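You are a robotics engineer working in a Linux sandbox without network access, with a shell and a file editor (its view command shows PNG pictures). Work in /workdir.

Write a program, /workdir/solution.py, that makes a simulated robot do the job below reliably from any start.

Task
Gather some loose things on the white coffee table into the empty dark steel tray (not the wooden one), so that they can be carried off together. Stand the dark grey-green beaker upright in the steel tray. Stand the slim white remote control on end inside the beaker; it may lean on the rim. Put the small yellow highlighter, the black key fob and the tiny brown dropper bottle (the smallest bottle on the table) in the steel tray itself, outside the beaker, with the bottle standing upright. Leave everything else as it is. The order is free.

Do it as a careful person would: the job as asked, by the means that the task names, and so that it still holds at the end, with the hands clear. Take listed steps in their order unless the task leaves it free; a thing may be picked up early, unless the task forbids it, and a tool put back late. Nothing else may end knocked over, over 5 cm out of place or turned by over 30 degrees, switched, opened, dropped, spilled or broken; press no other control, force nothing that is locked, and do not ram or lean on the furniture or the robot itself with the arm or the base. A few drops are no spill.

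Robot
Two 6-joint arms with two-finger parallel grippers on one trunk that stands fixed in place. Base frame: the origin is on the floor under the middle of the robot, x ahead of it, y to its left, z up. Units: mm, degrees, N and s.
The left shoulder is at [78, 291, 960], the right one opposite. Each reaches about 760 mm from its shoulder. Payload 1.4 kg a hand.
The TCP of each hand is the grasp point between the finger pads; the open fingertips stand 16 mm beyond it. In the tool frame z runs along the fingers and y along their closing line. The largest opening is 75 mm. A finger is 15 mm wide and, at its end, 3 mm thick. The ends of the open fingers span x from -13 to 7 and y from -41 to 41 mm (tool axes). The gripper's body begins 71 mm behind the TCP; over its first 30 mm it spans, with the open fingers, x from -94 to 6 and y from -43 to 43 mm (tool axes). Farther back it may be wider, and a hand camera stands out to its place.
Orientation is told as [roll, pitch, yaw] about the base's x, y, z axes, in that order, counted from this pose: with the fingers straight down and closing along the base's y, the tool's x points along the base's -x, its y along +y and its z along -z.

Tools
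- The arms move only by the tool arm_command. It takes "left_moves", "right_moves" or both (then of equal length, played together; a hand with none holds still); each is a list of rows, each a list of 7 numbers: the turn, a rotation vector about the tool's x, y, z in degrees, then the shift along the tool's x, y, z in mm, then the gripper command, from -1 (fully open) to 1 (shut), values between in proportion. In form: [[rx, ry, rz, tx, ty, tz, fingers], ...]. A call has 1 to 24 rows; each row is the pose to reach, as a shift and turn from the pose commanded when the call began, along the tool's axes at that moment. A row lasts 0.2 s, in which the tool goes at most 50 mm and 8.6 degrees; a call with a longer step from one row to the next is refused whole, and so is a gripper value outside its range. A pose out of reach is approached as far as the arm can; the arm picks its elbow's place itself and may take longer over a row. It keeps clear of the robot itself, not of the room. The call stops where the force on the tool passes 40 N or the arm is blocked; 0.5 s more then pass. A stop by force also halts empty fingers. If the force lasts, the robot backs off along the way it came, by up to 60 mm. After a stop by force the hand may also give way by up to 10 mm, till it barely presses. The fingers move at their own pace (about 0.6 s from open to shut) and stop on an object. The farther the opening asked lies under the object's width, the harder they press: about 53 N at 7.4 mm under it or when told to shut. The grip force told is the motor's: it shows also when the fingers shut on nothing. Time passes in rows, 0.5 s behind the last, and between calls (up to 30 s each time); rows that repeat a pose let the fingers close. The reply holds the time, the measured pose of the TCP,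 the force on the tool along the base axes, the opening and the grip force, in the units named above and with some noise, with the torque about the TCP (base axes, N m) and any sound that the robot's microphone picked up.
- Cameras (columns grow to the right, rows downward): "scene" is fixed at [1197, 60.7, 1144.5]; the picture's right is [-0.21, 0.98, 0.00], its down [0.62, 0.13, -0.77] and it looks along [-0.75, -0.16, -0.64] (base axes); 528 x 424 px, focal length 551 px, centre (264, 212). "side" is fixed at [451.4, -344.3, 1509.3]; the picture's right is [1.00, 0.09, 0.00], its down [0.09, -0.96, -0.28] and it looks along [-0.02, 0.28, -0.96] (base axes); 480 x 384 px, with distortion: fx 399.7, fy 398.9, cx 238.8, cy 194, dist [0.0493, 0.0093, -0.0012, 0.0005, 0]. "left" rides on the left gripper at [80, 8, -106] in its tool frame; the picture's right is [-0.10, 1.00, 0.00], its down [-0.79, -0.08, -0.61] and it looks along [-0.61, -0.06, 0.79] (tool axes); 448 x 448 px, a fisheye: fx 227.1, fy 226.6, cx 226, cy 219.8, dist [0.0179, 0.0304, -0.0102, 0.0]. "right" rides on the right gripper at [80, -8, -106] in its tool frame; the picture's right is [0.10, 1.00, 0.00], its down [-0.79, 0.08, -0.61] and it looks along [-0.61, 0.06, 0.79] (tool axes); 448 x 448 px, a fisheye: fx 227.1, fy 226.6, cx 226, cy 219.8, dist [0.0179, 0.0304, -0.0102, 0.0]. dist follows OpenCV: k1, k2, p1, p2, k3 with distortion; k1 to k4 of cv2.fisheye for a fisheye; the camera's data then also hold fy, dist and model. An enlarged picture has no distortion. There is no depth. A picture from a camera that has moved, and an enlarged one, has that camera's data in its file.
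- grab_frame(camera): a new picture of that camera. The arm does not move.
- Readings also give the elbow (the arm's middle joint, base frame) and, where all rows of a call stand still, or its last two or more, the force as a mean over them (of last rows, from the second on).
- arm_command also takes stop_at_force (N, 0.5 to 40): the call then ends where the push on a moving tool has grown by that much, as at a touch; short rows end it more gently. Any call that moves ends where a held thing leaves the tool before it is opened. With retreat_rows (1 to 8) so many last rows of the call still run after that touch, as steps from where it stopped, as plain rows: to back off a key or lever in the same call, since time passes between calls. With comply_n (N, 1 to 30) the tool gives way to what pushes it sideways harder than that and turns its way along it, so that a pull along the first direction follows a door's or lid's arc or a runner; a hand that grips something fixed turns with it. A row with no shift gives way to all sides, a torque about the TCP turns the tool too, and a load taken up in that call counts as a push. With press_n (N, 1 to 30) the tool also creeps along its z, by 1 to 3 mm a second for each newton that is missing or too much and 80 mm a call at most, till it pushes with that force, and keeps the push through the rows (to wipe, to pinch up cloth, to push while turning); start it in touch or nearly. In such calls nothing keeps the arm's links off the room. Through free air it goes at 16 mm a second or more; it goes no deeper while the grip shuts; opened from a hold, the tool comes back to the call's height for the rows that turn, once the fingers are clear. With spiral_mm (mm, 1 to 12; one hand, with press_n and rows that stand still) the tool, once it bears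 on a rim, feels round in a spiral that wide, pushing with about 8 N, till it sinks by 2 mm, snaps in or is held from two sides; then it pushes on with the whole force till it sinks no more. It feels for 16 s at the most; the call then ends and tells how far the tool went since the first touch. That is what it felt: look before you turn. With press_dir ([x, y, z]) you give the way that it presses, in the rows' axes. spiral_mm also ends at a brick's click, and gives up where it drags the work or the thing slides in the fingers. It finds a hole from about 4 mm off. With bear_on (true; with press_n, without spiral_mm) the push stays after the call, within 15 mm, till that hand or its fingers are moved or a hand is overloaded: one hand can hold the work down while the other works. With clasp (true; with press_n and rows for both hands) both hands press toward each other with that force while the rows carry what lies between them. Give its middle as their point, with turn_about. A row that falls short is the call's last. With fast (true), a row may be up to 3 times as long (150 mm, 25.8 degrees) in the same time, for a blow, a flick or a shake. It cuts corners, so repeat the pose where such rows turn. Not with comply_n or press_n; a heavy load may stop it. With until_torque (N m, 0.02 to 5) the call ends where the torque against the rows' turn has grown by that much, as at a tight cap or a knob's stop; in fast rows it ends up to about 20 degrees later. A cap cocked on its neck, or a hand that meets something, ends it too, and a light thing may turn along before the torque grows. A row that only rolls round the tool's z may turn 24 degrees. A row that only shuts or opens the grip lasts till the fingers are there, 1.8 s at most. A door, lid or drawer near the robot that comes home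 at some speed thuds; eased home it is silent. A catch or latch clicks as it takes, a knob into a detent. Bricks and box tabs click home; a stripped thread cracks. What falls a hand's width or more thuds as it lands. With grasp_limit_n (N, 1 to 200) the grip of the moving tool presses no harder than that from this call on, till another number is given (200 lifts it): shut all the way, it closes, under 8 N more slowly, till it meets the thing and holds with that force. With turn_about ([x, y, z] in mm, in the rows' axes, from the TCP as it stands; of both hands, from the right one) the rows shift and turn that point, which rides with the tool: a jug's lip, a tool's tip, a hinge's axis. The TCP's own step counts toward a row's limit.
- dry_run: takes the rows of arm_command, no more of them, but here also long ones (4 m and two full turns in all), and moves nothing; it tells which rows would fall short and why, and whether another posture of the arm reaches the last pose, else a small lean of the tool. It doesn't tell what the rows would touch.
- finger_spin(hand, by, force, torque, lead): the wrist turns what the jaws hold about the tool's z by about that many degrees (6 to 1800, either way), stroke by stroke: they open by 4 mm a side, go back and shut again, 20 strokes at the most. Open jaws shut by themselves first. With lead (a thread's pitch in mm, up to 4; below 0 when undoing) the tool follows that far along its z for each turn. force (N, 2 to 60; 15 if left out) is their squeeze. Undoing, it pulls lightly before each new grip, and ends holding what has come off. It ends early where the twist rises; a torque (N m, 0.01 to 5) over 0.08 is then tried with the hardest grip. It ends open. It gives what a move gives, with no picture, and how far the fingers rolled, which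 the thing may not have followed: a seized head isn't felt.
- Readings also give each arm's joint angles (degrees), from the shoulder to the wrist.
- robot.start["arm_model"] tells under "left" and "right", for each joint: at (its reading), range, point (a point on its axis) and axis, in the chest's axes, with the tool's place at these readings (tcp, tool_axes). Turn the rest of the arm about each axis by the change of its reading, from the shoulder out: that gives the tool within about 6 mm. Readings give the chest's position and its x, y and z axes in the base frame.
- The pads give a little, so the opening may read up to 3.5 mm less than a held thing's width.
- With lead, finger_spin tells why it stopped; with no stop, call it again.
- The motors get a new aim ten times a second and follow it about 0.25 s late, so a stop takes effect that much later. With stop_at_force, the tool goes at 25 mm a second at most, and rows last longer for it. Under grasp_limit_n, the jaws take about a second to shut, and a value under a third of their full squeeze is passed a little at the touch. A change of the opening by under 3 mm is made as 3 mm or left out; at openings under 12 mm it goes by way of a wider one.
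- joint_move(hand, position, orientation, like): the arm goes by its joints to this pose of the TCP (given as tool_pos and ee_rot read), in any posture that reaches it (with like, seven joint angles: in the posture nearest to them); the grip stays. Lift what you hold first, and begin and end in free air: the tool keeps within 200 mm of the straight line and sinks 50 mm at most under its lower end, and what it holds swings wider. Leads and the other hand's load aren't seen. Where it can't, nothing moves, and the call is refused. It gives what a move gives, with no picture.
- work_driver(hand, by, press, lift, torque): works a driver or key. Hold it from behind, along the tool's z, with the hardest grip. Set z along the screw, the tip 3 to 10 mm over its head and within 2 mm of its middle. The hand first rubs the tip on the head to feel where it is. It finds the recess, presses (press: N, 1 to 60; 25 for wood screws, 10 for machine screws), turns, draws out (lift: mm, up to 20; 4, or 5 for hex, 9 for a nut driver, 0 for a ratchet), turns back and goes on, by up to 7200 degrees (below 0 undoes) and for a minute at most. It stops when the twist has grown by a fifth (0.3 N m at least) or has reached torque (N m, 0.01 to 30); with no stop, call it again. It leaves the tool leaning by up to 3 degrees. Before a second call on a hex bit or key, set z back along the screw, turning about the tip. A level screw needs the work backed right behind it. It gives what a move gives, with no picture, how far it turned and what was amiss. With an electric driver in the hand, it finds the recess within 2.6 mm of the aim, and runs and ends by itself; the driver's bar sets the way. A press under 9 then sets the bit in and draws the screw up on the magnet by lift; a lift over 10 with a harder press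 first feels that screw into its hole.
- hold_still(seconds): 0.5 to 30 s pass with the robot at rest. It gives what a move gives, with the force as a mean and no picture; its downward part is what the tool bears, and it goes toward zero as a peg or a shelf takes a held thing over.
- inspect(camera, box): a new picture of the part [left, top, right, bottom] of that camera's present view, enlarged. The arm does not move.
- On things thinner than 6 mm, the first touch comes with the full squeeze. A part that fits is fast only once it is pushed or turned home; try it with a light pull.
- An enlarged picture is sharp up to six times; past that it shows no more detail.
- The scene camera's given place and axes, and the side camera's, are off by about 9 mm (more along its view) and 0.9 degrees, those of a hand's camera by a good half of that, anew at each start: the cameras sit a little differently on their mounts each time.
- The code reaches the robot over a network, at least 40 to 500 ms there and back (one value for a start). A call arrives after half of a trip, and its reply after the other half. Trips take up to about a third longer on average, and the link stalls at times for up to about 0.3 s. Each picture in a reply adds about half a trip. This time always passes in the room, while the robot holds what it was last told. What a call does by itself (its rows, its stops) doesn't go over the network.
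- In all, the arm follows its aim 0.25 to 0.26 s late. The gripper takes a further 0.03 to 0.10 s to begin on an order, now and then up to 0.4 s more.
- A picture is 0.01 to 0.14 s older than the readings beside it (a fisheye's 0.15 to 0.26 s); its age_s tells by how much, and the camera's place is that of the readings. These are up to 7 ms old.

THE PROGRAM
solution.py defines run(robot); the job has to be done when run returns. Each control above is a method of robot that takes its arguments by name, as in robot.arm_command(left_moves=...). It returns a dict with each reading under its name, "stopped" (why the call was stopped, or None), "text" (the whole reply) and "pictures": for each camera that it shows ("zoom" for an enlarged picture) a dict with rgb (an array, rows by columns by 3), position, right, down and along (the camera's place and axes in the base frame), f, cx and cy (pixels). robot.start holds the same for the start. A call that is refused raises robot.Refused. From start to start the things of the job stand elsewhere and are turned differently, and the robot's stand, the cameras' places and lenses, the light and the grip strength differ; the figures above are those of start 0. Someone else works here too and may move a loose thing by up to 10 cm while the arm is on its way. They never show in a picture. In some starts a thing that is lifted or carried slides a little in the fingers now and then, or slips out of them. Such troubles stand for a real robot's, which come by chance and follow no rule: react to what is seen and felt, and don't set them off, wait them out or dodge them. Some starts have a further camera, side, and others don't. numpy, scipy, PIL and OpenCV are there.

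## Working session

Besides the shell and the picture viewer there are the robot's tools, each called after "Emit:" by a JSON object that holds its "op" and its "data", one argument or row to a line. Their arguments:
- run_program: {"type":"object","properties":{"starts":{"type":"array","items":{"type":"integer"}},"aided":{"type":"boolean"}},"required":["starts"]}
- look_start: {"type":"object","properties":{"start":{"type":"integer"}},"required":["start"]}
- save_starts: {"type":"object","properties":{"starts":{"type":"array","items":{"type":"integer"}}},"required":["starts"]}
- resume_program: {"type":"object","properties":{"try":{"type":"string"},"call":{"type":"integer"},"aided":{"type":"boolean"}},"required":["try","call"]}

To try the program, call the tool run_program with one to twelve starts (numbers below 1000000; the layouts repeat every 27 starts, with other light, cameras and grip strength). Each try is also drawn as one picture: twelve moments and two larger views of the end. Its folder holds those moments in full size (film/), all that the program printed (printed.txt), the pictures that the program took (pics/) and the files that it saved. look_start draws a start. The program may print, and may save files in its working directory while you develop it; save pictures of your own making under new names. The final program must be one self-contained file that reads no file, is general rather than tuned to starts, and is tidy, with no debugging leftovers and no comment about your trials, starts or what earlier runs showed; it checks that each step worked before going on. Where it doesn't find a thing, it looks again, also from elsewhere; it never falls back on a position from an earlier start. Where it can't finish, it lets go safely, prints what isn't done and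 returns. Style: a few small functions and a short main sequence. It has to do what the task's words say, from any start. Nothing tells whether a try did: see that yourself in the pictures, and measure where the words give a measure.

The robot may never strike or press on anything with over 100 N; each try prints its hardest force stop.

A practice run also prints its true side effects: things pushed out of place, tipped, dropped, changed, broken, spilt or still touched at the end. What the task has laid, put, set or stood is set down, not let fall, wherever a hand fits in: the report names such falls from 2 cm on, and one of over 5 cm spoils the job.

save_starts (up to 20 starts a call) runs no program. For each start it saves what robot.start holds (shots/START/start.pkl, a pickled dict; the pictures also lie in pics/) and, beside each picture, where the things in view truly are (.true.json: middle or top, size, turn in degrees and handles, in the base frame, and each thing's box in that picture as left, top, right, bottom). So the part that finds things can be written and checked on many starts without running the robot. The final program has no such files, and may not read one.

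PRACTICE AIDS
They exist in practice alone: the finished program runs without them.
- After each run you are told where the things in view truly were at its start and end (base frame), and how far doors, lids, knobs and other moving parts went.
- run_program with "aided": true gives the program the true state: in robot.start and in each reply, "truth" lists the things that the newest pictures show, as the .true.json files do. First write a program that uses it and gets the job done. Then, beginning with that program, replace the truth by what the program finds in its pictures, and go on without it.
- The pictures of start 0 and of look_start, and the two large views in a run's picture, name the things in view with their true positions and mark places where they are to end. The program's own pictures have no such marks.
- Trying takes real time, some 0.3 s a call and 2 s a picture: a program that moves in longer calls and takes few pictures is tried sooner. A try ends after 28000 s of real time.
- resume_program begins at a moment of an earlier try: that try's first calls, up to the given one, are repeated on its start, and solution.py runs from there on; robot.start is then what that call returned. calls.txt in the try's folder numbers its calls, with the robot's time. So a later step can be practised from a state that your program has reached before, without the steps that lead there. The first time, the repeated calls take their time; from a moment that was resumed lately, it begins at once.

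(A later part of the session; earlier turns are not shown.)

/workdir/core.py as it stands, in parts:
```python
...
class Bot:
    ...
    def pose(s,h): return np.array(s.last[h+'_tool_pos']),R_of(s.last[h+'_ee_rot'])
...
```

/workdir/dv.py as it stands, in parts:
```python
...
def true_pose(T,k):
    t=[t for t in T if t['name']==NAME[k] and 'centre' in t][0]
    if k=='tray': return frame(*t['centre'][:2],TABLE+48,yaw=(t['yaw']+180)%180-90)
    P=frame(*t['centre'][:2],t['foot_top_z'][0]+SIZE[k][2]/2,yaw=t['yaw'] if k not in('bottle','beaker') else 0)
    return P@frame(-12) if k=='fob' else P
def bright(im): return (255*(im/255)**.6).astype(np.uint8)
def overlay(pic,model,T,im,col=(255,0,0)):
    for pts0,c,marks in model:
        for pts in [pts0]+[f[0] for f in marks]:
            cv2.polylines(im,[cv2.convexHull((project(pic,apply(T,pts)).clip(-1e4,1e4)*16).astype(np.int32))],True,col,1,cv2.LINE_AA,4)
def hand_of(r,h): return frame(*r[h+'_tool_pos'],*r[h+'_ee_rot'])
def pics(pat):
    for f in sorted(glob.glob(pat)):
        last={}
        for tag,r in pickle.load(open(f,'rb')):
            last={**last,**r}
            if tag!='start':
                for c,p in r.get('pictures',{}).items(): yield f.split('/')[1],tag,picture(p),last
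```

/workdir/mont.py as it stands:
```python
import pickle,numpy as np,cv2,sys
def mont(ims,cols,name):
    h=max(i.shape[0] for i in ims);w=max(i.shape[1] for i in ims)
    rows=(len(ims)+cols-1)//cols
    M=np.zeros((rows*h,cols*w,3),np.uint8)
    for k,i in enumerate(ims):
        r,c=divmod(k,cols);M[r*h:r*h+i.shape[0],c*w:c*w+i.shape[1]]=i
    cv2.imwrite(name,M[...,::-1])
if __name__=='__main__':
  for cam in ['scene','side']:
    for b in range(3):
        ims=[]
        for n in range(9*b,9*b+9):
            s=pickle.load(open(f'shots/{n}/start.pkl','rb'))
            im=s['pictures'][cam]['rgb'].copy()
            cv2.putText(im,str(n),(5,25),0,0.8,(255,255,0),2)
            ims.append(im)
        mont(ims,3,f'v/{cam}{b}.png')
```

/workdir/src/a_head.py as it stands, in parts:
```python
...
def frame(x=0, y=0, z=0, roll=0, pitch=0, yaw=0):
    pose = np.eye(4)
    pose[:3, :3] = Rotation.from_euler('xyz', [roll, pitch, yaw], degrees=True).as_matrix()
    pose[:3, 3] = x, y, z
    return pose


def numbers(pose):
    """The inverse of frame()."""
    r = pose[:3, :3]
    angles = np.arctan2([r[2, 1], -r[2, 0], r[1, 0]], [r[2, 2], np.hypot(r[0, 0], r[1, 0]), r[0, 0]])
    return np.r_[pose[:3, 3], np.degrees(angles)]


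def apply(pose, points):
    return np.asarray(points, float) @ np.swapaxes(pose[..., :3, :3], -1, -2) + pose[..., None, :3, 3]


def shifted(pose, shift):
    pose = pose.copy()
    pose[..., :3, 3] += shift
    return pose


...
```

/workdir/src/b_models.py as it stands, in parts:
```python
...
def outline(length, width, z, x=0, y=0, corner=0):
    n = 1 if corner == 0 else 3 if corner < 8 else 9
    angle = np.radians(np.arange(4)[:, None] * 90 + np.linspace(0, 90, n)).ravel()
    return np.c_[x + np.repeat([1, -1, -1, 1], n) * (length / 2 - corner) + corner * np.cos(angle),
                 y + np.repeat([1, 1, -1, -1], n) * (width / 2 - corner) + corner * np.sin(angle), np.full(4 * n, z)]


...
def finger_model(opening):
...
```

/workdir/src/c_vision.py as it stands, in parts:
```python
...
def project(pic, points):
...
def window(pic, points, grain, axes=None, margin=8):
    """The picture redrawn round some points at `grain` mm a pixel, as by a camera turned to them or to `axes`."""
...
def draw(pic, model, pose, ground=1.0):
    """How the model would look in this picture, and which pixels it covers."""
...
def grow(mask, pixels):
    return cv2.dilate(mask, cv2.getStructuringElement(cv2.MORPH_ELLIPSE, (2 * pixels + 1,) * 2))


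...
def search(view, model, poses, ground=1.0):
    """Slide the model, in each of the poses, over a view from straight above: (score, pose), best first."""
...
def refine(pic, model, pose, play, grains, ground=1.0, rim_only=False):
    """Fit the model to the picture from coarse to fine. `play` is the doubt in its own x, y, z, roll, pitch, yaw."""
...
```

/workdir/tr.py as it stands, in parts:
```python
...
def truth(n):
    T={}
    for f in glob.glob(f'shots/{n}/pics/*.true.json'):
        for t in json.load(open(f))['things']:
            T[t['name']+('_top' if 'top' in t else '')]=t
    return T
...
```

```bash
cd /workdir && cat src/c_vision.py dv.py t1.py core.py solution.py
```

```text
# ---------------------------------------------------------------- pictures

Picture = namedtuple('Picture', 'pose f centre fisheye rgb seen', defaults=(None, None, None))
LOOK_DOWN = frame(roll=180)


def picture(raw):
    pose = np.eye(4)
    pose[:3] = np.c_[raw['right'], raw['down'], raw['along'], raw['position']]
    return Picture(pose, np.array([raw['f'], raw.get('fy', raw['f'])]), np.array([raw['cx'], raw['cy']]) - .5,
                   raw['dist'] if raw.get('model') == 'fisheye' else None, raw['rgb'],
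                   np.ones(raw['rgb'].shape[:2], np.uint8))


def project(pic, points):
    q = (np.asarray(points, float) - pic.pose[:3, 3]) @ pic.pose[:3, :3]
    if pic.fisheye is None:
        scale = 1 / np.maximum(q[..., 2], 1e-3)
    else:
        r = np.hypot(q[..., 0], q[..., 1]) + 1e-9
        angle = np.arctan2(r, q[..., 2])
        scale = angle * np.polyval([*pic.fisheye[::-1], 1], np.minimum(angle, 1.3) ** 2) / r
    return q[..., :2] * scale[..., None] * pic.f + pic.centre


def ray(pic, pixels):
    d = (pixels - pic.centre) / pic.f
    return np.concatenate([d, np.ones_like(d[..., :1])], -1) @ pic.pose[:3, :3].T


def window(pic, points, grain, axes=None, margin=8):
    """The picture redrawn round some points at `grain` mm a pixel, as by a camera turned to them or to `axes`."""
    eye, middle = pic.pose[:3, 3], np.mean(points, 0)
    pose = np.eye(4) if axes is None else axes.copy()
    if axes is None:
        along = unit(middle - eye)
        down = unit(np.cross(along, pic.pose[:3, 0]))
        pose[:3, :3] = np.c_[np.cross(down, along), down, along]
    pose[:3, 3] = eye
    view = Picture(pose, (middle - eye) @ pose[:3, 2] / grain, np.zeros(2))
    uv = project(view, points).clip(-900, 900)
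    view = view._replace(centre=margin - uv.min(0))
    grid = np.dstack(np.meshgrid(*map(np.arange, np.ptp(uv, axis=0).astype(int) + 2 * margin)))
    source = project(pic, eye + ray(view, grid)).clip(-1e4, 1e4).astype(np.float32)
    smooth = cv2.GaussianBlur(pic.rgb, (0, 0), max(.3, .45 * pic.f[0] * grain / np.linalg.norm(middle - eye)))
    return view._replace(rgb=cv2.remap(smooth, source, None, cv2.INTER_LINEAR, borderMode=cv2.BORDER_REPLICATE),
                         seen=cv2.remap(pic.seen, source, None, cv2.INTER_NEAREST))


def corners(model, pose):
    return apply(pose, np.concatenate([part[0] for part in model]))


def draw(pic, model, pose, ground=1.0):
    """How the model would look in this picture, and which pixels it covers."""
    height, width = pic.seen.shape
    image = np.full((3 * height, 3 * width, 4), (150 * ground,) * 3 + (0,), np.uint8)
    eye = apply(inv(pose), pic.pose[None, :3, 3])[0]
    for points, colour, marks in sorted(model, key=lambda part: -np.linalg.norm(part[0].mean(0) - eye)):
        for points, colour in [(points, colour)] + [mark for mark in marks if eye[2] > mark[0][0, 2]]:
            uv = (48 * project(pic, apply(pose, points)) + 16).clip(-1e6, 1e6).astype(np.int32)
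            cv2.fillConvexPoly(image, cv2.convexHull(uv), [150 * c for c in colour or [ground] * 3] + [255], shift=4)
    image = cv2.resize(image, (width, height), interpolation=cv2.INTER_AREA)
    return image[..., :3], (image[..., 3] > 0).astype(np.uint8)


def grow(mask, pixels):
    return cv2.dilate(mask, cv2.getStructuringElement(cv2.MORPH_ELLIPSE, (2 * pixels + 1,) * 2))


def detail(rgb):
    """Edge directions and local colour contrast, which soft shadows and colour casts hardly change."""
    logs = np.log(cv2.GaussianBlur(rgb.astype(np.float32), (0, 0), 1.1) + 6)
    tones = cv2.transform(logs, np.float32([[.33, .33, .33], [1, -1, 0], [.4, .4, -.8]]))
    dx, dy = cv2.Sobel(tones, -1, 1, 0, scale=1 / 8), cv2.Sobel(tones, -1, 0, 1, scale=1 / 8)
    xx, yy, xy = (dx * dx).sum(2), (dy * dy).sum(2), (dx * dy).sum(2)
    edges = np.dstack([xx - yy, 2 * xy]) / (xx + yy + .025 ** 2)[..., None]
    contrast = (tones - cv2.GaussianBlur(tones, (0, 0), 3.5)) * np.float32([4, 8, 8])
    return np.dstack([1.4 * edges, np.tanh(contrast)])


def search(view, model, poses, ground=1.0):
    """Slide the model, in each of the poses, over a view from straight above: (score, pose), best first."""
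    seen = detail(view.rgb) * view.seen[..., None]
    power, found = (seen ** 2).sum(2), []
    for pose in poses:
        uv = project(view, corners(model, pose))
        width, height = np.ptp(uv, axis=0).astype(int) + 12
        if height > power.shape[0] or width > power.shape[1]:
            continue
        patch = view._replace(centre=view.centre + 6 - uv.min(0), seen=np.empty((height, width)))
        rgb, cover = draw(patch, model, pose, ground)
        mask = grow(cover, 2).astype(np.float32)
        wanted = detail(rgb) * mask[..., None]
        own = (wanted ** 2).sum()
        score = sum(cv2.matchTemplate(seen[..., i], wanted[..., i], cv2.TM_CCORR) for i in range(5))
        score /= np.sqrt(own * (cv2.matchTemplate(power, mask, cv2.TM_CCORR) + .1 * own))
        for _ in range(3):
            _, best, _, at = cv2.minMaxLoc(score)
            cv2.circle(score, at, 20, 0, -1)
            line = ray(view, project(patch, pose[:3, 3]) + at)
            place = view.pose[:3, 3] + line * (pose[2, 3] - view.pose[2, 3]) / line[2]
            found.append((best, shifted(pose, place - pose[:3, 3])))
    return sorted(found, key=lambda match: -match[0])


def refine(pic, model, pose, play, grains, ground=1.0, rim_only=False):
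    """Fit the model to the picture from coarse to fine. `play` is the doubt in its own x, y, z, roll, pitch, yaw."""
    free, x = np.flatnonzero(play), np.zeros(6)
    hold = (.03 / np.array(play, float)[free]) ** 2
    radius = np.linalg.norm(corners(model, np.eye(4)), axis=1).max()
    for grain in grains:
        view = window(pic, corners(model, pose @ frame(*x)), grain)
        cover = draw(view, model, pose @ frame(*x))[1]
        mask = grow(cover, 4) * view.seen * (grow(1 - cover, 3) if rim_only else 1) > 0
        if mask.sum() < 30:
            return 0.0, pose
        seen = detail(view.rgb)[mask].ravel()

        def looks(x):
            wanted = detail(draw(view, model, pose @ frame(*x), ground)[0])[mask].ravel()
            return wanted / (np.linalg.norm(wanted) + 1e-6)

        steps = np.diag(.4 * grain * np.r_[1, 1, 1, [np.degrees(1 / radius)] * 3])[free]
        for _ in range(8):
            now = looks(x)
            slope = np.array([(looks(x + s) - looks(x - s)) / (2 * s.sum()) for s in steps])
            gain = max(now @ seen, 1e-3)
            change = np.zeros(6)
            change[free] = np.linalg.solve(slope @ slope.T + np.diag(hold),
                                           slope @ (seen / gain - now) - hold * x[free])
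            x = max((x + k * change for k in (0, 1, 3, 8)),
                    key=lambda x: looks(x) @ seen / gain - hold @ x[free] ** 2 / 2)
            if looks(x) @ seen < 1.002 * gain:
                break
    own = (detail(draw(view, model, pose @ frame(*x), ground)[0])[mask] ** 2).sum()
    return float(looks(x) @ seen / np.sqrt(seen @ seen + .1 * own + 1e-6)), pose @ frame(*x)


# dev helpers: loads the src parts into this namespace
import glob,pickle,time,sys,os
for _f in sorted(glob.glob('/workdir/src/[a-y]_*.py')): exec(compile(open(_f).read(),_f,'exec'))
from mont import mont
np.set_printoptions(precision=1,suppress=True,linewidth=200)
NAME={'remote':'remote control','fob':'key fob','highlighter':'small highlighter','bottle':'dropper bottle','beaker':'dark green beaker','tray':'steel tray'}
def true_pose(T,k):
    t=[t for t in T if t['name']==NAME[k] and 'centre' in t][0]
    if k=='tray': return frame(*t['centre'][:2],TABLE+48,yaw=(t['yaw']+180)%180-90)
    P=frame(*t['centre'][:2],t['foot_top_z'][0]+SIZE[k][2]/2,yaw=t['yaw'] if k not in('bottle','beaker') else 0)
    return P@frame(-12) if k=='fob' else P
def bright(im): return (255*(im/255)**.6).astype(np.uint8)
def overlay(pic,model,T,im,col=(255,0,0)):
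    for pts0,c,marks in model:
        for pts in [pts0]+[f[0] for f in marks]:
            cv2.polylines(im,[cv2.convexHull((project(pic,apply(T,pts)).clip(-1e4,1e4)*16).astype(np.int32))],True,col,1,cv2.LINE_AA,4)
def hand_of(r,h): return frame(*r[h+'_tool_pos'],*r[h+'_ee_rot'])
def pics(pat):
    for f in sorted(glob.glob(pat)):
        last={}
        for tag,r in pickle.load(open(f,'rb')):
            last={**last,**r}
            if tag!='start':
                for c,p in r.get('pictures',{}).items(): yield f.split('/')[1],tag,picture(p),last
from dv import *
ims=[]
for run,tag,pic,r in pics('runs/006_start*/log.pkl'):
    if tag.startswith('tips') or tag.startswith('z '):
        h='left' if any(k in tag for k in('left','bottle','high','fob')) else 'right'
        H=hand_of(r,h); t0=time.time()
        s,T=refine(pic,finger_model(75),H,[5,5,5,0,0,0],(3,1.5,.7,.4))
        print(run[4:],tag[:10],h,round(s,2),(inv(H)@T)[:3,3],round(time.time()-t0,1),end=' | ' if 'beaker' not in tag else '\n')
        if tag.startswith('tips'):
            im=bright(pic.rgb); overlay(pic,finger_model(75),T,im); ims.append(im[180:])
mont(ims,4,'v/g.png')
import numpy as np, pickle
from scipy.spatial.transform import Rotation as Rot
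DOWN=np.diag([-1.,1,-1]); UP=np.array([0,0,1.])
def rot(axis,deg): return Rot.from_euler(axis,deg,degrees=True).as_matrix()
def R_of(rpy): return rot('xyz',rpy)@DOWN
def aim(yaw,pitch=0,roll=0): return rot('z',yaw)@rot('y',-pitch)@rot('x',roll)@DOWN
def unit(v): return np.asarray(v,float)/np.linalg.norm(v)
def base(h): return np.array([60.,300 if h=='left' else -300,960])
WR=np.array([-44.,0,-166.3])
def ik(h,p,R):
    W=p+R@WR-base(h); out=unit([W[0],W[1],0]); n=np.cross(UP,out); z=R[:,2]
    d=unit(z-n*(z@n)); P=W-74*d-20*out; L=np.linalg.norm(P)
    a,b=264.,252.2
    c=(a*a+L*L-b*b)/(2*a*L)
    if c>1: return None
    up=np.arctan2(P[2],P@out)+np.arccos(c); E=a*(np.cos(up)*out+np.sin(up)*UP)
    fore=np.arctan2((P-E)[2],(P-E)@out); de=np.arctan2(d[2],d@out)
    if de>np.pi/2: de-=2*np.pi
    ax=np.cross(d,n)
    roll=np.arctan2(ax@R[:,1],-ax@R[:,0])
    q=np.degrees([np.arctan2(out[1],out[0]),np.pi/2-up,up-fore,fore-de,np.arcsin(z@n),roll])+[0,0,13.75,-13.75,0,0]
    return q
def slack(h,p,R):
    q=ik(h,p,R)
    if q is None: return -99
    return min(118-q[1],q[2]-25,175-q[2],88-abs(q[3]),88-abs(q[4]),118-abs(q[5]))
class Bot:
    def __init__(s,robot):
        s.r=robot; s.last=robot.start; s.log=[('start',robot.start)]; s.grip={'left':-1,'right':-1}
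    def call(s,name,tag='',**k):
        r=getattr(s.r,name)(**k); s.log.append((tag or name,r)); s.last={**s.last,**r}; return r
    def pose(s,h): return np.array(s.last[h+'_tool_pos']),R_of(s.last[h+'_ee_rot'])
    def move(s,h,p,R=None,step=30,tag='',**k):
        p0,R0=s.pose(h); R=R0 if R is None else R
        rv=Rot.from_matrix(R0.T@R).as_rotvec(degrees=True); t=R0.T@(np.array(p)-p0)
        n=int(min(24,max(1,np.ceil(np.linalg.norm(rv)/8),np.ceil(np.linalg.norm(t)/step))))
        r=s.call('arm_command',tag or 'move',**{h+'_moves':[[*(rv*i/n),*(t*i/n),s.grip[h]] for i in range(1,n+1)]},**k)
        p1,R1=s.pose(h)
        print(tag,h,'to',np.round(p),'err',np.round(p1-p,1),np.round(Rot.from_matrix(R1@R.T).as_rotvec(degrees=True),1),'F',r[h+'_contact_force'],r['stopped'] or '')
        return r
    def fingers(s,h,g,n=1,**k):
        s.grip[h]=g; r=s.call('arm_command','grip',**{h+'_moves':[[0]*6+[g]]*n},**k)
        print('grip',g,r[h+'_opening'],r[h+'_grip_force'],r[h+'_contact_force'],r['stopped'] or ''); return r
    def frame(s,c,tag=''): return s.call('grab_frame',tag,camera=c)['pictures'][c]
    def zoom(s,c,box,tag=''): return s.call('inspect',tag,camera=c,box=[int(b) for b in box])['pictures']['zoom']
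    def truth(s,name):
        for tag,r in s.log[::-1]:
            for t in r.get('truth',[]):
                if t['name']==name and 'centre' in t: return t
    def save(s): pickle.dump(s.log,open('log.pkl','wb'))
import sys; sys.path.insert(0,'/workdir')
from core import *
from gt import proj
def run(robot):
    sys.stdout=open('out.txt','w')
    b=Bot(robot)
    for h,y in (('right',-250),('left',150)):
        p,R=b.pose(h); b.move(h,[p[0],p[1],770],aim(0)); b.move(h,[430,y,770],aim(0,8)); b.call('hold_still',seconds=.5); b.frame(h,'look_'+h)
        b.zoom(h,[136,110,316,290],'tips_'+h)
    for h,name in (('left','dropper bottle'),('left','small highlighter'),('left','key fob'),('right','remote control'),('right','dark green beaker')):
        t=b.truth(name); c=np.array(t['centre']); top=t['foot_top_z'][1]
        p=np.array([c[0],c[1],top+55]); d=c-base(h); yaw=np.degrees(np.arctan2(d[1],d[0]))
        r=np.hypot(*d[:2]); p[:2]-=d[:2]/r*max(0,r-560)
        for pitch in range(0,45,5):
            if slack(h,p,aim(yaw,pitch))>3: break
        else: continue
        q=b.pose(h)[0]; b.move(h,[q[0],q[1],max(q[2],620)]); b.move(h,[p[0],p[1],max(p[2],620)],aim(yaw,pitch))
        b.move(h,p,aim(yaw,pitch)); b.call('hold_still',seconds=.5)
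        b.zoom(h,[121,50,331,260],f'z {name}')
        q=b.pose(h)[0]; b.move(h,[min(q[0],480),q[1],650])
    b.save(); sys.stdout.flush()
```

View /workdir/start0/pics/000_scene.png

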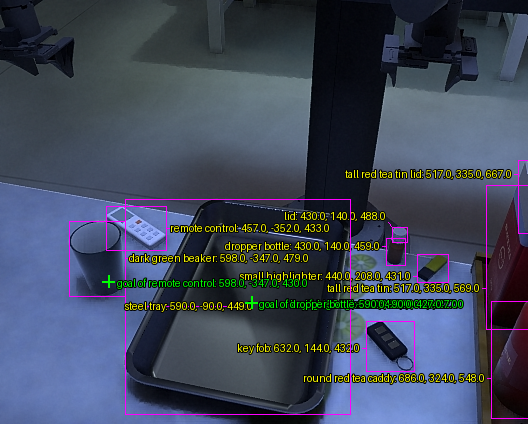

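View /workdir/start0/pics/000_side.png

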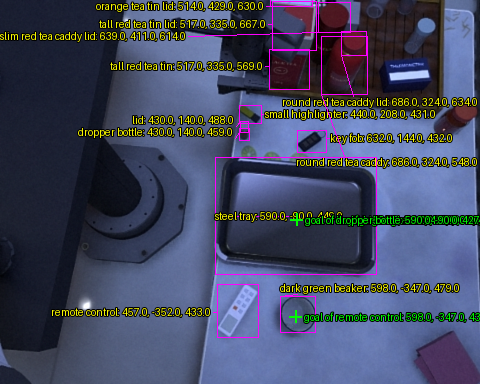

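```bash
cd /workdir && cat tr.py mont.py && python -c "
from tr import *
import numpy as np, pickle
t=truth(0)
for k,v in t.items(): print(k,{a:b for a,b in v.items() if a!='name'})
print()
for n in range(27):
    t=truth(n)
    s=''
    for k in ['steel tray','dark green beaker','remote control','small highlighter','key fob','dropper bottle']:
        if k in t:
            c=t[k]['centre']; s+=f' {k[-6:]}({c[0]:.0f},{c[1]:.0f},{t[k][\"yaw\"]:.0f})'
    print(n,s)
"
```

```text
import json,glob,pickle
def truth(n):
    T={}
    for f in glob.glob(f'shots/{n}/pics/*.true.json'):
        for t in json.load(open(f))['things']:
            T[t['name']+('_top' if 'top' in t else '')]=t
    return T
if __name__=='__main__':
  names=set()
  for n in range(40):
    T=truth(n); names|=set(T)
    s=pickle.load(open(f'shots/{n}/start.pkl','rb'))
    print(n,' | '.join(f"{k[:6]} {T[k]['centre'][0]:.0f},{T[k]['centre'][1]:.0f},{T[k]['foot_top_z'][0]:.0f} {T[k]['yaw']:.0f}" for k in ['steel tray','dark green beaker','remote control','small highlighter','key fob','dropper bottle','tall red tea tin'] if k in T))
  print(names)
  for n in range(40):
    T=truth(n)
    s=pickle.load(open(f'shots/{n}/start.pkl','rb'))
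    print(n,[T[k]['size'] for k in ['steel tray','dark green beaker','remote control','small highlighter','key fob','dropper bottle'] if k in T], s['left_tool_pos'],s['right_tool_pos'],s['chest position'])
import pickle,numpy as np,cv2,sys
def mont(ims,cols,name):
    h=max(i.shape[0] for i in ims);w=max(i.shape[1] for i in ims)
    rows=(len(ims)+cols-1)//cols
    M=np.zeros((rows*h,cols*w,3),np.uint8)
    for k,i in enumerate(ims):
        r,c=divmod(k,cols);M[r*h:r*h+i.shape[0],c*w:c*w+i.shape[1]]=i
    cv2.imwrite(name,M[...,::-1])
if __name__=='__main__':
  for cam in ['scene','side']:
    for b in range(3):
        ims=[]
        for n in range(9*b,9*b+9):
            s=pickle.load(open(f'shots/{n}/start.pkl','rb'))
            im=s['pictures'][cam]['rgb'].copy()
            cv2.putText(im,str(n),(5,25),0,0.8,(255,255,0),2)
            ims.append(im)
        mont(ims,3,f'v/{cam}{b}.png')
dark green beaker {'centre': [598.0, -347.0, 479.0], 'size': [82.0, 80.0, 108.0], 'yaw': -148.0, 'tilt': 0, 'foot_top_z': [425.0, 533.0], 'box': [38, 219, 81, 266]}
steel tray_top {'top': [590.0, -90.0, 427.0], 'size': [200.0, 320.0], 'yaw': -90.0}
remote control {'centre': [457.0, -352.0, 433.0], 'size': [135.0, 42.0, 17.0], 'yaw': -118.0, 'tilt': 0, 'foot_top_z': [425.0, 442.0], 'box': [24, 167, 70, 203]}
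tea cup_top {'top': [598.0, -347.0, 430.0], 'size': [43.0, 43.0], 'yaw': -148.0}
small highlighter {'centre': [440.0, 208.0, 431.0], 'size': [68.0, 22.0, 12.0], 'yaw': -33.0, 'tilt': 0, 'foot_top_z': [425.0, 437.0], 'box': [256, 127, 284, 161]}
key fob {'centre': [632.0, 144.0, 432.0], 'size': [94.0, 34.0, 15.0], 'yaw': 42.0, 'tilt': 0, 'foot_top_z': [425.0, 440.0], 'box': [226, 209, 258, 234]}
dropper bottle {'centre': [430.0, 140.0, 459.0], 'size': [28.0, 28.0, 68.0], 'yaw': -90.0, 'tilt': 0, 'foot_top_z': [425.0, 493.0], 'box': [227, 134, 243, 149]}
tall red tea tin lid {'centre': [517.0, 335.0, 667.0], 'size': [95.0, 125.0, 40.0], 'yaw': -92.0, 'tilt': 0, 'foot_top_z': [647.0, 687.0], 'box': [344, 197, 428, 287]}
lid {'centre': [430.0, 140.0, 488.0], 'size': [24.0, 24.0, 16.0], 'yaw': -90.0, 'tilt': 0, 'foot_top_z': [480.0, 496.0], 'box': [228, 143, 243, 158]}
tall red tea tin {'centre': [517.0, 335.0, 569.0], 'size': [92.0, 122.0, 228.0], 'yaw': -92.0, 'tilt': 0, 'foot_top_z': [455.0, 683.0], 'box': [305, 149, 409, 245]}
orange tea tin lid {'centre': [514.0, 429.0, 630.0], 'size': [88.0, 123.0, 30.0], 'yaw': -92.0, 'tilt': 0, 'foot_top_z': [615.0, 645.0], 'box': [401, 181, 450, 255]}
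round red tea caddy lid {'centre': [686.0, 324.0, 634.0], 'size': [54.0, 54.0, 22.0], 'yaw': -90.0, 'tilt': 0, 'foot_top_z': [623.0, 645.0]}
orange tea tin {'centre': [514.0, 429.0, 548.0], 'size': [85.0, 120.0, 186.0], 'yaw': -92.0, 'tilt': 0, 'foot_top_z': [455.0, 641.0], 'box': [356, 147, 436, 195]}
slim red tea caddy lid {'centre': [639.0, 411.0, 614.0], 'size': [76.0, 76.0, 18.0], 'yaw': -90.0, 'tilt': 0, 'foot_top_z': [605.0, 623.0]}
round red tea caddy {'centre': [686.0, 324.0, 548.0], 'size': [88.0, 88.0, 186.0], 'yaw': -90.0, 'tilt': 0, 'foot_top_z': [455.0, 641.0]}
steel tray {'centre': [590.0, -90.0, 449.0], 'size': [270.0, 400.0, 48.0], 'yaw': -90.0, 'tilt': 0, 'foot_top_z': [425.0, 473.0], 'box': [62, 128, 214, 287]}

0  l tray(590,-90,-90) beaker(598,-347,-148) ontrol(457,-352,-118) ighter(440,208,-33) ey fob(632,144,42) bottle(430,140,-90)
1  l tray(537,-86,93) beaker(557,-343,148) ontrol(365,-309,140) ighter(566,172,-50) ey fob(579,258,11) bottle(330,190,-90)
2  l tray(540,10,-90) beaker(533,-295,-57) ontrol(382,-277,-121) ighter(470,229,76) ey fob(648,282,61) bottle(380,240,-90)
3  l tray(490,10,-90) beaker(548,-248,153) ontrol(327,-274,75) ighter(473,293,143) ey fob(640,251,40) bottle(330,240,-90)
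4  l tray(492,35,-82) beaker(527,-297,24) ontrol(368,-192,175) ighter(474,290,-127) ey fob(605,269,176) bottle(330,240,-90)
5  l tray(490,10,-90) beaker(582,-278,111) ontrol(331,-319,57) ighter(536,188,140) ey fob(582,291,-136) bottle(330,240,-90)
6  l tray(471,73,94) beaker(616,-190,162) ontrol(340,-255,-64) ighter(492,282,-13) ey fob(642,325,-2) bottle(330,340,-90)
7  l tray(532,-54,-93) beaker(601,-285,26) ontrol(451,-315,-113) ighter(502,166,64) ey fob(621,179,-119) bottle(380,190,-90)
8  l tray(596,-60,-89) beaker(531,-340,-107) ontrol(394,-374,23) ighter(541,236,41) ey fob(456,135,180) bottle(380,190,-90)
9  l tray(490,-90,-90) beaker(507,-287,89) ontrol(378,-354,65) ighter(445,104,33) ey fob(648,141,11) bottle(330,140,-90)
10  l tray(608,-119,92) beaker(543,-451,116) ontrol(429,-389,100) ighter(463,97,-62) ey fob(618,161,169) bottle(380,140,-90)
11  l tray(540,10,-90) beaker(667,-262,-143) ontrol(422,-292,-172) ighter(439,172,8) ey fob(592,233,-149) bottle(380,240,-90)
12  l tray(589,-57,84) beaker(552,-378,-114) ontrol(476,-260,-11) ighter(519,212,-70) ey fob(609,154,170) bottle(430,190,-90)
13  l tray(540,-40,-90) beaker(660,-266,-57) ontrol(421,-314,56) ighter(623,184,-64) ey fob(475,242,14) bottle(380,190,-90)
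14  l tray(490,-40,-90) beaker(651,-245,156) ontrol(504,-289,136) ighter(454,222,126) ey fob(588,161,118) bottle(330,190,-90)
15  l tray(496,-54,-92) beaker(577,-373,-163) ontrol(402,-272,41) ighter(427,210,120) ey fob(636,159,-86) bottle(330,190,-90)
16  l tray(583,-44,90) beaker(616,-445,47) ontrol(464,-394,18) ighter(475,164,-65) ey fob(590,204,162) bottle(380,140,-90)
17  l tray(590,-90,-90) beaker(658,-367,168) ontrol(499,-353,-87) ighter(473,206,52) ey fob(617,119,157) bottle(430,140,-90)
18  l tray(547,28,85) beaker(588,-259,170) ontrol(444,-325,11) ighter(450,284,-12) ey fob(568,255,-155) bottle(380,240,-90)
19  l tray(522,28,-91) beaker(528,-288,90) ontrol(326,-298,121) ighter(394,266,72) ey fob(582,266,132) bottle(330,240,-90)
20  l tray(501,-103,91) beaker(637,-360,-138) ontrol(393,-425,-43) ighter(427,160,92) ey fob(649,181,-33) bottle(380,140,-90)
21  l tray(530,-27,91) beaker(552,-312,-56) ontrol(407,-364,95) ighter(538,258,168) ey fob(576,159,-177) bottle(380,190,-90)
22  l tray(495,18,90) beaker(615,-319,22) ontrol(378,-308,-101) ighter(410,234,-44) ey fob(641,231,14) bottle(330,190,-90)
23  l tray(540,-40,-90) beaker(621,-264,116) ontrol(456,-370,-179) ighter(519,154,72) ey fob(612,222,128) bottle(380,190,-90)
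24  l tray(572,2,91) beaker(585,-223,78) ontrol(444,-289,-132) ighter(563,201,74) ey fob(618,221,82) bottle(380,240,-90)
25  l tray(540,-40,-90) beaker(607,-324,-139) ontrol(443,-283,90) ighter(443,180,7) ey fob(633,176,18) bottle(380,190,-90)
26  l tray(490,-40,-90) beaker(629,-247,43) ontrol(424,-347,79) ighter(540,218,52) ey fob(444,140,-177) bottle(330,190,-90)
```

```bash
cd /workdir && cat > t2.py <<'EOF'
from dv import *
ims=[]
mount={}
L=list(pics('runs/006_start*/log.pkl'))
for run,tag,pic,r in L:
    if tag.startswith('tips'):
        h=tag[5:]; H=hand_of(r,h)
        s,T=refine(pic,finger_model(75),H,[5,5,5,0,0,0],(3,1.5,.7,.4)); mount[run,h]=(inv(H)@T)[:3,3]
pickle.dump(mount,open('v/mount.pkl','wb'))
for run,tag,pic,r in L:
    if tag.startswith('look'):
        h=tag[5:]; H=hand_of(r,h); t0=time.time()
        pic=pic._replace(pose=shifted(pic.pose,-H[:3,:3]@mount[run,h]))
        pic=pic._replace(seen=1-grow(draw(pic,finger_model(75),H)[1],4))
        view=window(pic,outline(620,620,TABLE+48,540,0),5,LOOK_DOWN)
        s0,T0=search(view,MODEL['tray'],[frame(540,0,TABLE+48,yaw=a) for a in range(-16,17,4)])[0]
        s,T=refine(pic,MODEL['tray'],T0,[20,20,10,4,4,5],(6,3,1.5),rim_only=True)
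        tt=true_pose(r['truth'],'tray')
        print(run,tag,round(s0,2),numbers(T0)-numbers(tt),round(s,2),numbers(T)-numbers(tt),round(time.time()-t0,1))
        im=bright(pic.rgb); overlay(pic,MODEL['tray'],T,im); ims.append(im[130:])
mont(ims,4,'v/g.png')
EOF
python t2.py
```

```text
006_start11 look_right 0.46 [30. -5.  0.  0.  0.  0.] 0.7 [ 16.9 -29.   17.7   4.3  -2.   -1.3] 2.2
006_start11 look_left 0.54 [ 15.  -15.1   0.    0.    0.    0. ] 0.73 [ 9.6 -3.4 15.7 -3.6 -2.8  2.1] 3.1
006_start13 look_right 0.57 [ -8.7 -11.    0.    0.    0.    4. ] 0.72 [-12.2 -20.3  17.9   1.4   2.5   3.6] 1.9
006_start13 look_left 0.54 [  5.  -15.1   0.    0.    0.    0. ] 0.7 [-4.8 -7.7 10.  -2.3 -2.7 -0.6] 1.8
006_start17 look_right 0.54 [-20. -15.   0.   0.   0.   0.] 0.73 [-12.7 -15.5   5.    0.7   3.7   2.7] 1.4
006_start17 look_left 0.51 [-53.7  29.    0.    0.    0.   -4. ] 0.65 [-65.4  36.5  17.5   1.    1.7  -1.8] 1.7
006_start2 look_right 0.48 [11.3 -6.   0.   0.   0.  -4. ] 0.7 [  3.2 -27.   16.    6.3   3.1  -2.4] 2.5
006_start2 look_left 0.58 [-13.7   4.    0.    0.    0.   -4. ] 0.75 [-12.2   5.2   6.6  -1.7   0.7  -2. ] 1.7
006_start5 look_right 0.55 [-15. -10.   0.   0.   0.   0.] 0.71 [-14.7 -26.    6.8   5.1   1.4   1.2] 1.0
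006_start5 look_left 0.57 [-13.7  -1.    0.    0.    0.    4. ] 0.7 [-11.1   4.    7.7  -2.9   2.5   2.8] 2.5
006_start9 look_right 0.6 [20.  5.  0.  0.  0.  0.] 0.65 [16.   3.6  4.7  1.  -2.8  0.5] 1.0Traceback (most recent call last):
  File "/workdir/t2.py", line 18, in <module>
    tt=true_pose(r['truth'],'tray')
  File "/workdir/dv.py", line 8, in true_pose
    t=[t for t in T if t['name']==NAME[k] and 'centre' in t][0]
      ~~~~~~~~~~~~~~~~~~~~~~~~~~~~~~~~~~~~~~~~~~~~~~~~~~~~~~^^^
IndexError: list index out of range
```

View /workdir/v/g.png

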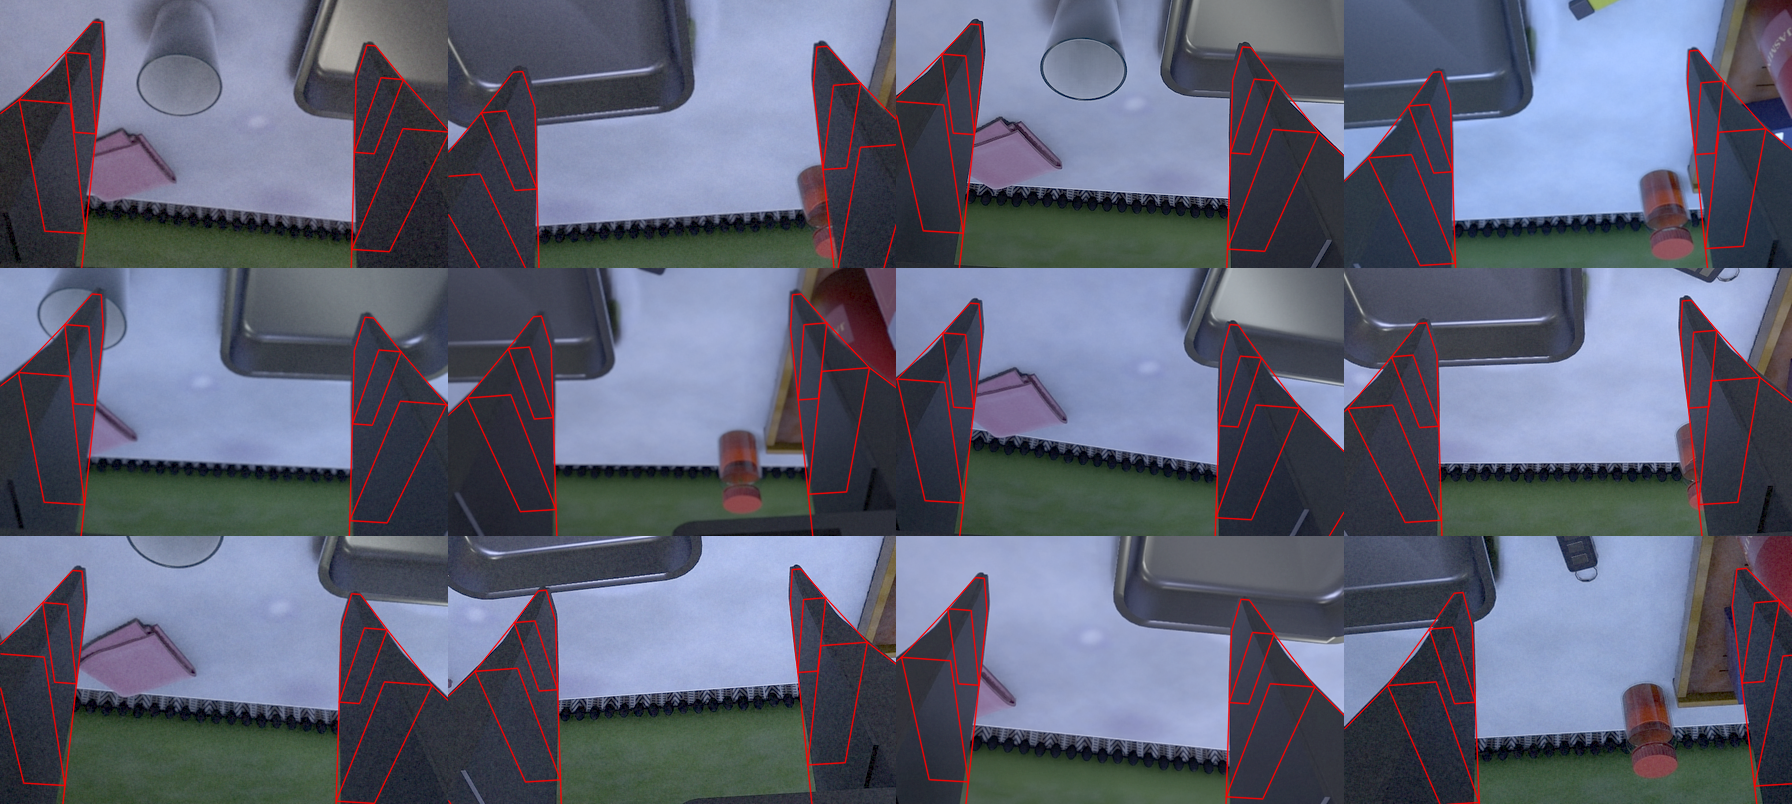

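```bash
cd /workdir && sed -i "s/tt=true_pose(r\['truth'\],'tray')/tt=true_pose(list(truth(int(run.split('start')[1])).values()),'tray')/; s/^from dv import \*/from dv import *\nfrom tr import truth/; s/ims.append(im\[130:\])/ims.append(im[:300])/" t2.py && python t2.py | tail -1
```

```text
006_start9 look_left 0.52 [ 5. -5.  0.  0.  0.  0.] 0.72 [-1.5 -0.3  9.1 -1.4 -3.   0.5] 2.0
```

View /workdir/v/g.png

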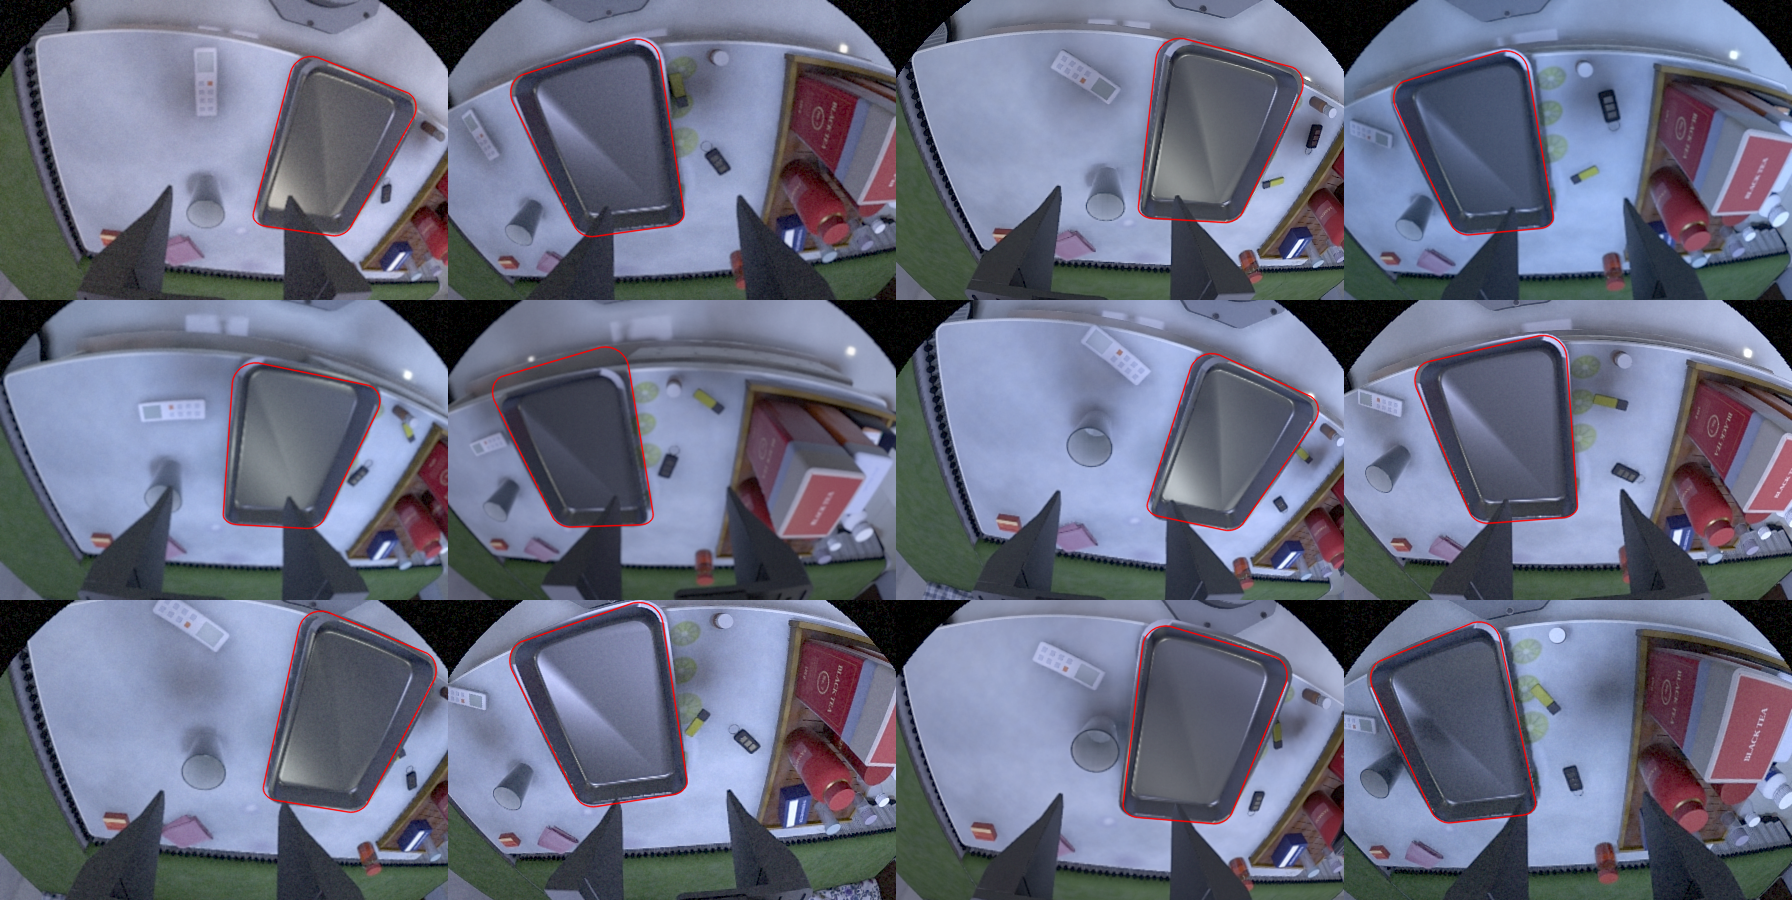

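```bash
cd /workdir && cat > t3.py <<'EOF'
from dv import *
from tr import truth
mount=pickle.load(open('v/mount.pkl','rb'))
ims=[]
for run,tag,pic,r in pics('runs/006_start[25]/log.pkl'):
    if tag.startswith('look_left'):
        h=tag[5:]; H=hand_of(r,h)
        pic=pic._replace(pose=shifted(pic.pose,-H[:3,:3]@mount[run,h]))
        pic=pic._replace(seen=1-grow(draw(pic,finger_model(75),H)[1],4))
        tt=true_pose(list(truth(int(run.split('start')[1])).values()),'tray')
        s,T=refine(pic,MODEL['tray'],tt,[20,20,10,4,4,5],(6,3,1.5),rim_only=True)
        v=window(pic,apply(T,outline(430,320,0)),.6,T@LOOK_DOWN)
        im=bright(v.rgb)
        for o in (outline(400,270,0,corner=38),outline(320,200,-46,corner=10)):
            for p in project(v,apply(T,np.concatenate([np.linspace(a,b,1+int(np.linalg.norm(a-b)/25),endpoint=False) for a,b in zip(o,np.roll(o,-1,0))]))): cv2.circle(im,tuple(p.round().astype(int)),1,(255,0,0),-1)
        ims.append(im)
mont(ims,2,'v/g.png')
EOF
python t3.py
```

```text
(no output)
```

View /workdir/v/g.png

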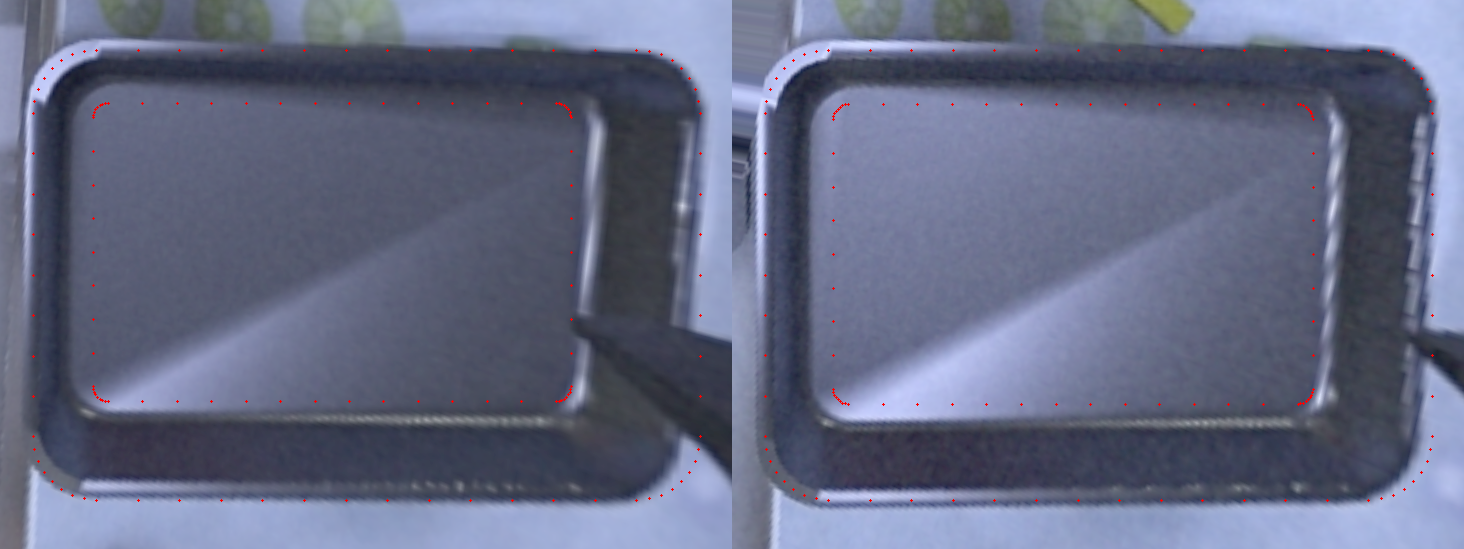

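```bash
cd /workdir && cat > t3.py <<'EOF'
from dv import *
from tr import truth
from scipy.optimize import least_squares
mount=pickle.load(open('v/mount.pkl','rb'))
ims=[];cams={}
for run,tag,pic,r in pics('runs/006_start*/log.pkl'):
    if tag.startswith('look_left'):
        h=tag[5:]; H=hand_of(r,h)
        pic=pic._replace(pose=shifted(pic.pose,-H[:3,:3]@mount[run,h]))
        pic=pic._replace(seen=1-grow(draw(pic,finger_model(75),H)[1],4))
        TT=list(truth(int(run.split('start')[1])).values())
        P=[];U=[];K=[]
        for k in ('remote','fob','highlighter','bottle','beaker'):
            t=true_pose(TT,k)
            v=window(pic,apply(shifted(np.eye(4),t[:3,3]),outline(220,220,0)),1.5,LOOK_DOWN)
            s0,T0=search(v,MODEL[k],[t])[0]
            s,T=refine(pic,MODEL[k],T0,[10,10,0,0,0,5*(k not in('bottle','beaker'))],(2,1))
            if s>.45: P.append(t[:3,3]);U.append(project(pic,T[:3,3]));K.append(k[:3])
        def cam(x):
            p=pic.pose.copy(); p[:3,:3]=frame(0,0,0,*x[:3])[:3,:3]@p[:3,:3]; p[:3,3]+=x[3:]; return pic._replace(pose=p)
        res=least_squares(lambda x:np.r_[(project(cam(x),P)-U).ravel(),x[3:]/10],np.zeros(6))
        print(run,K,res.x,res.fun[:-3])
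        p2=cam(res.x); cams[run]=p2.pose
        tt=true_pose(TT,'tray')
        v=window(p2,apply(tt,outline(430,320,0)),.9,tt@LOOK_DOWN)
        im=bright(v.rgb)
        for o in (outline(400,270,0,corner=45),outline(344,220,-46,corner=20)):
            for p in project(v,apply(tt,np.concatenate([np.linspace(a,b,1+int(np.linalg.norm(a-b)/25),endpoint=False) for a,b in zip(o,np.roll(o,-1,0))]))): cv2.circle(im,tuple(p.round().astype(int)),1,(255,0,0),-1)
        ims.append(im)
mont(ims,3,'v/g.png'); pickle.dump(cams,open('v/cams.pkl','wb'))
EOF
python t3.py
```

```text
006_start11 ['rem', 'fob', 'hig', 'bot', 'bea'] [ 0.8  2.  -1.1  2.5  7.5  4.4] [-0.6 -0.3 -0.2 -0.   0.6  0.3 -0.2 -0.1  0.5  0.2]
006_start13 ['rem', 'fob', 'hig', 'bot'] [ 1.3  0.5  1.5 -1.  -0.7  3.4] [-0.1  0.   0.2  0.6  0.1 -0.2 -0.3 -0.4]
006_start17 ['rem', 'fob', 'hig', 'bot'] [-1.9 -2.6  2.3 -6.7 -1.7  2.3] [ 0.1  0.1  0.1  0.1 -0.   0.9 -0.2 -1.1]
006_start2 ['rem', 'fob', 'hig', 'bot', 'bea'] [-0.7 -0.5  2.4 -2.4 -1.9  5.4] [-0.3  0.1  0.2  0.   0.5  0.5 -0.4 -0.3  0.1 -0.3]
006_start5 ['rem', 'fob', 'hig', 'bot', 'bea'] [ 1.2 -2.5 -2.1 -4.7 -2.7  1.7] [ 0.2  0.2 -0.1 -0.2  0.6  0.5 -0.2 -0.2 -0.4 -0.3]
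006_start9 ['rem', 'fob', 'hig', 'bot', 'bea'] [ 1.   0.3 -0.2 -2.   0.4  3.7] [-0.2 -0.   0.2  0.2  0.3 -0.2 -0.4  0.1  0.  -0.1]
```

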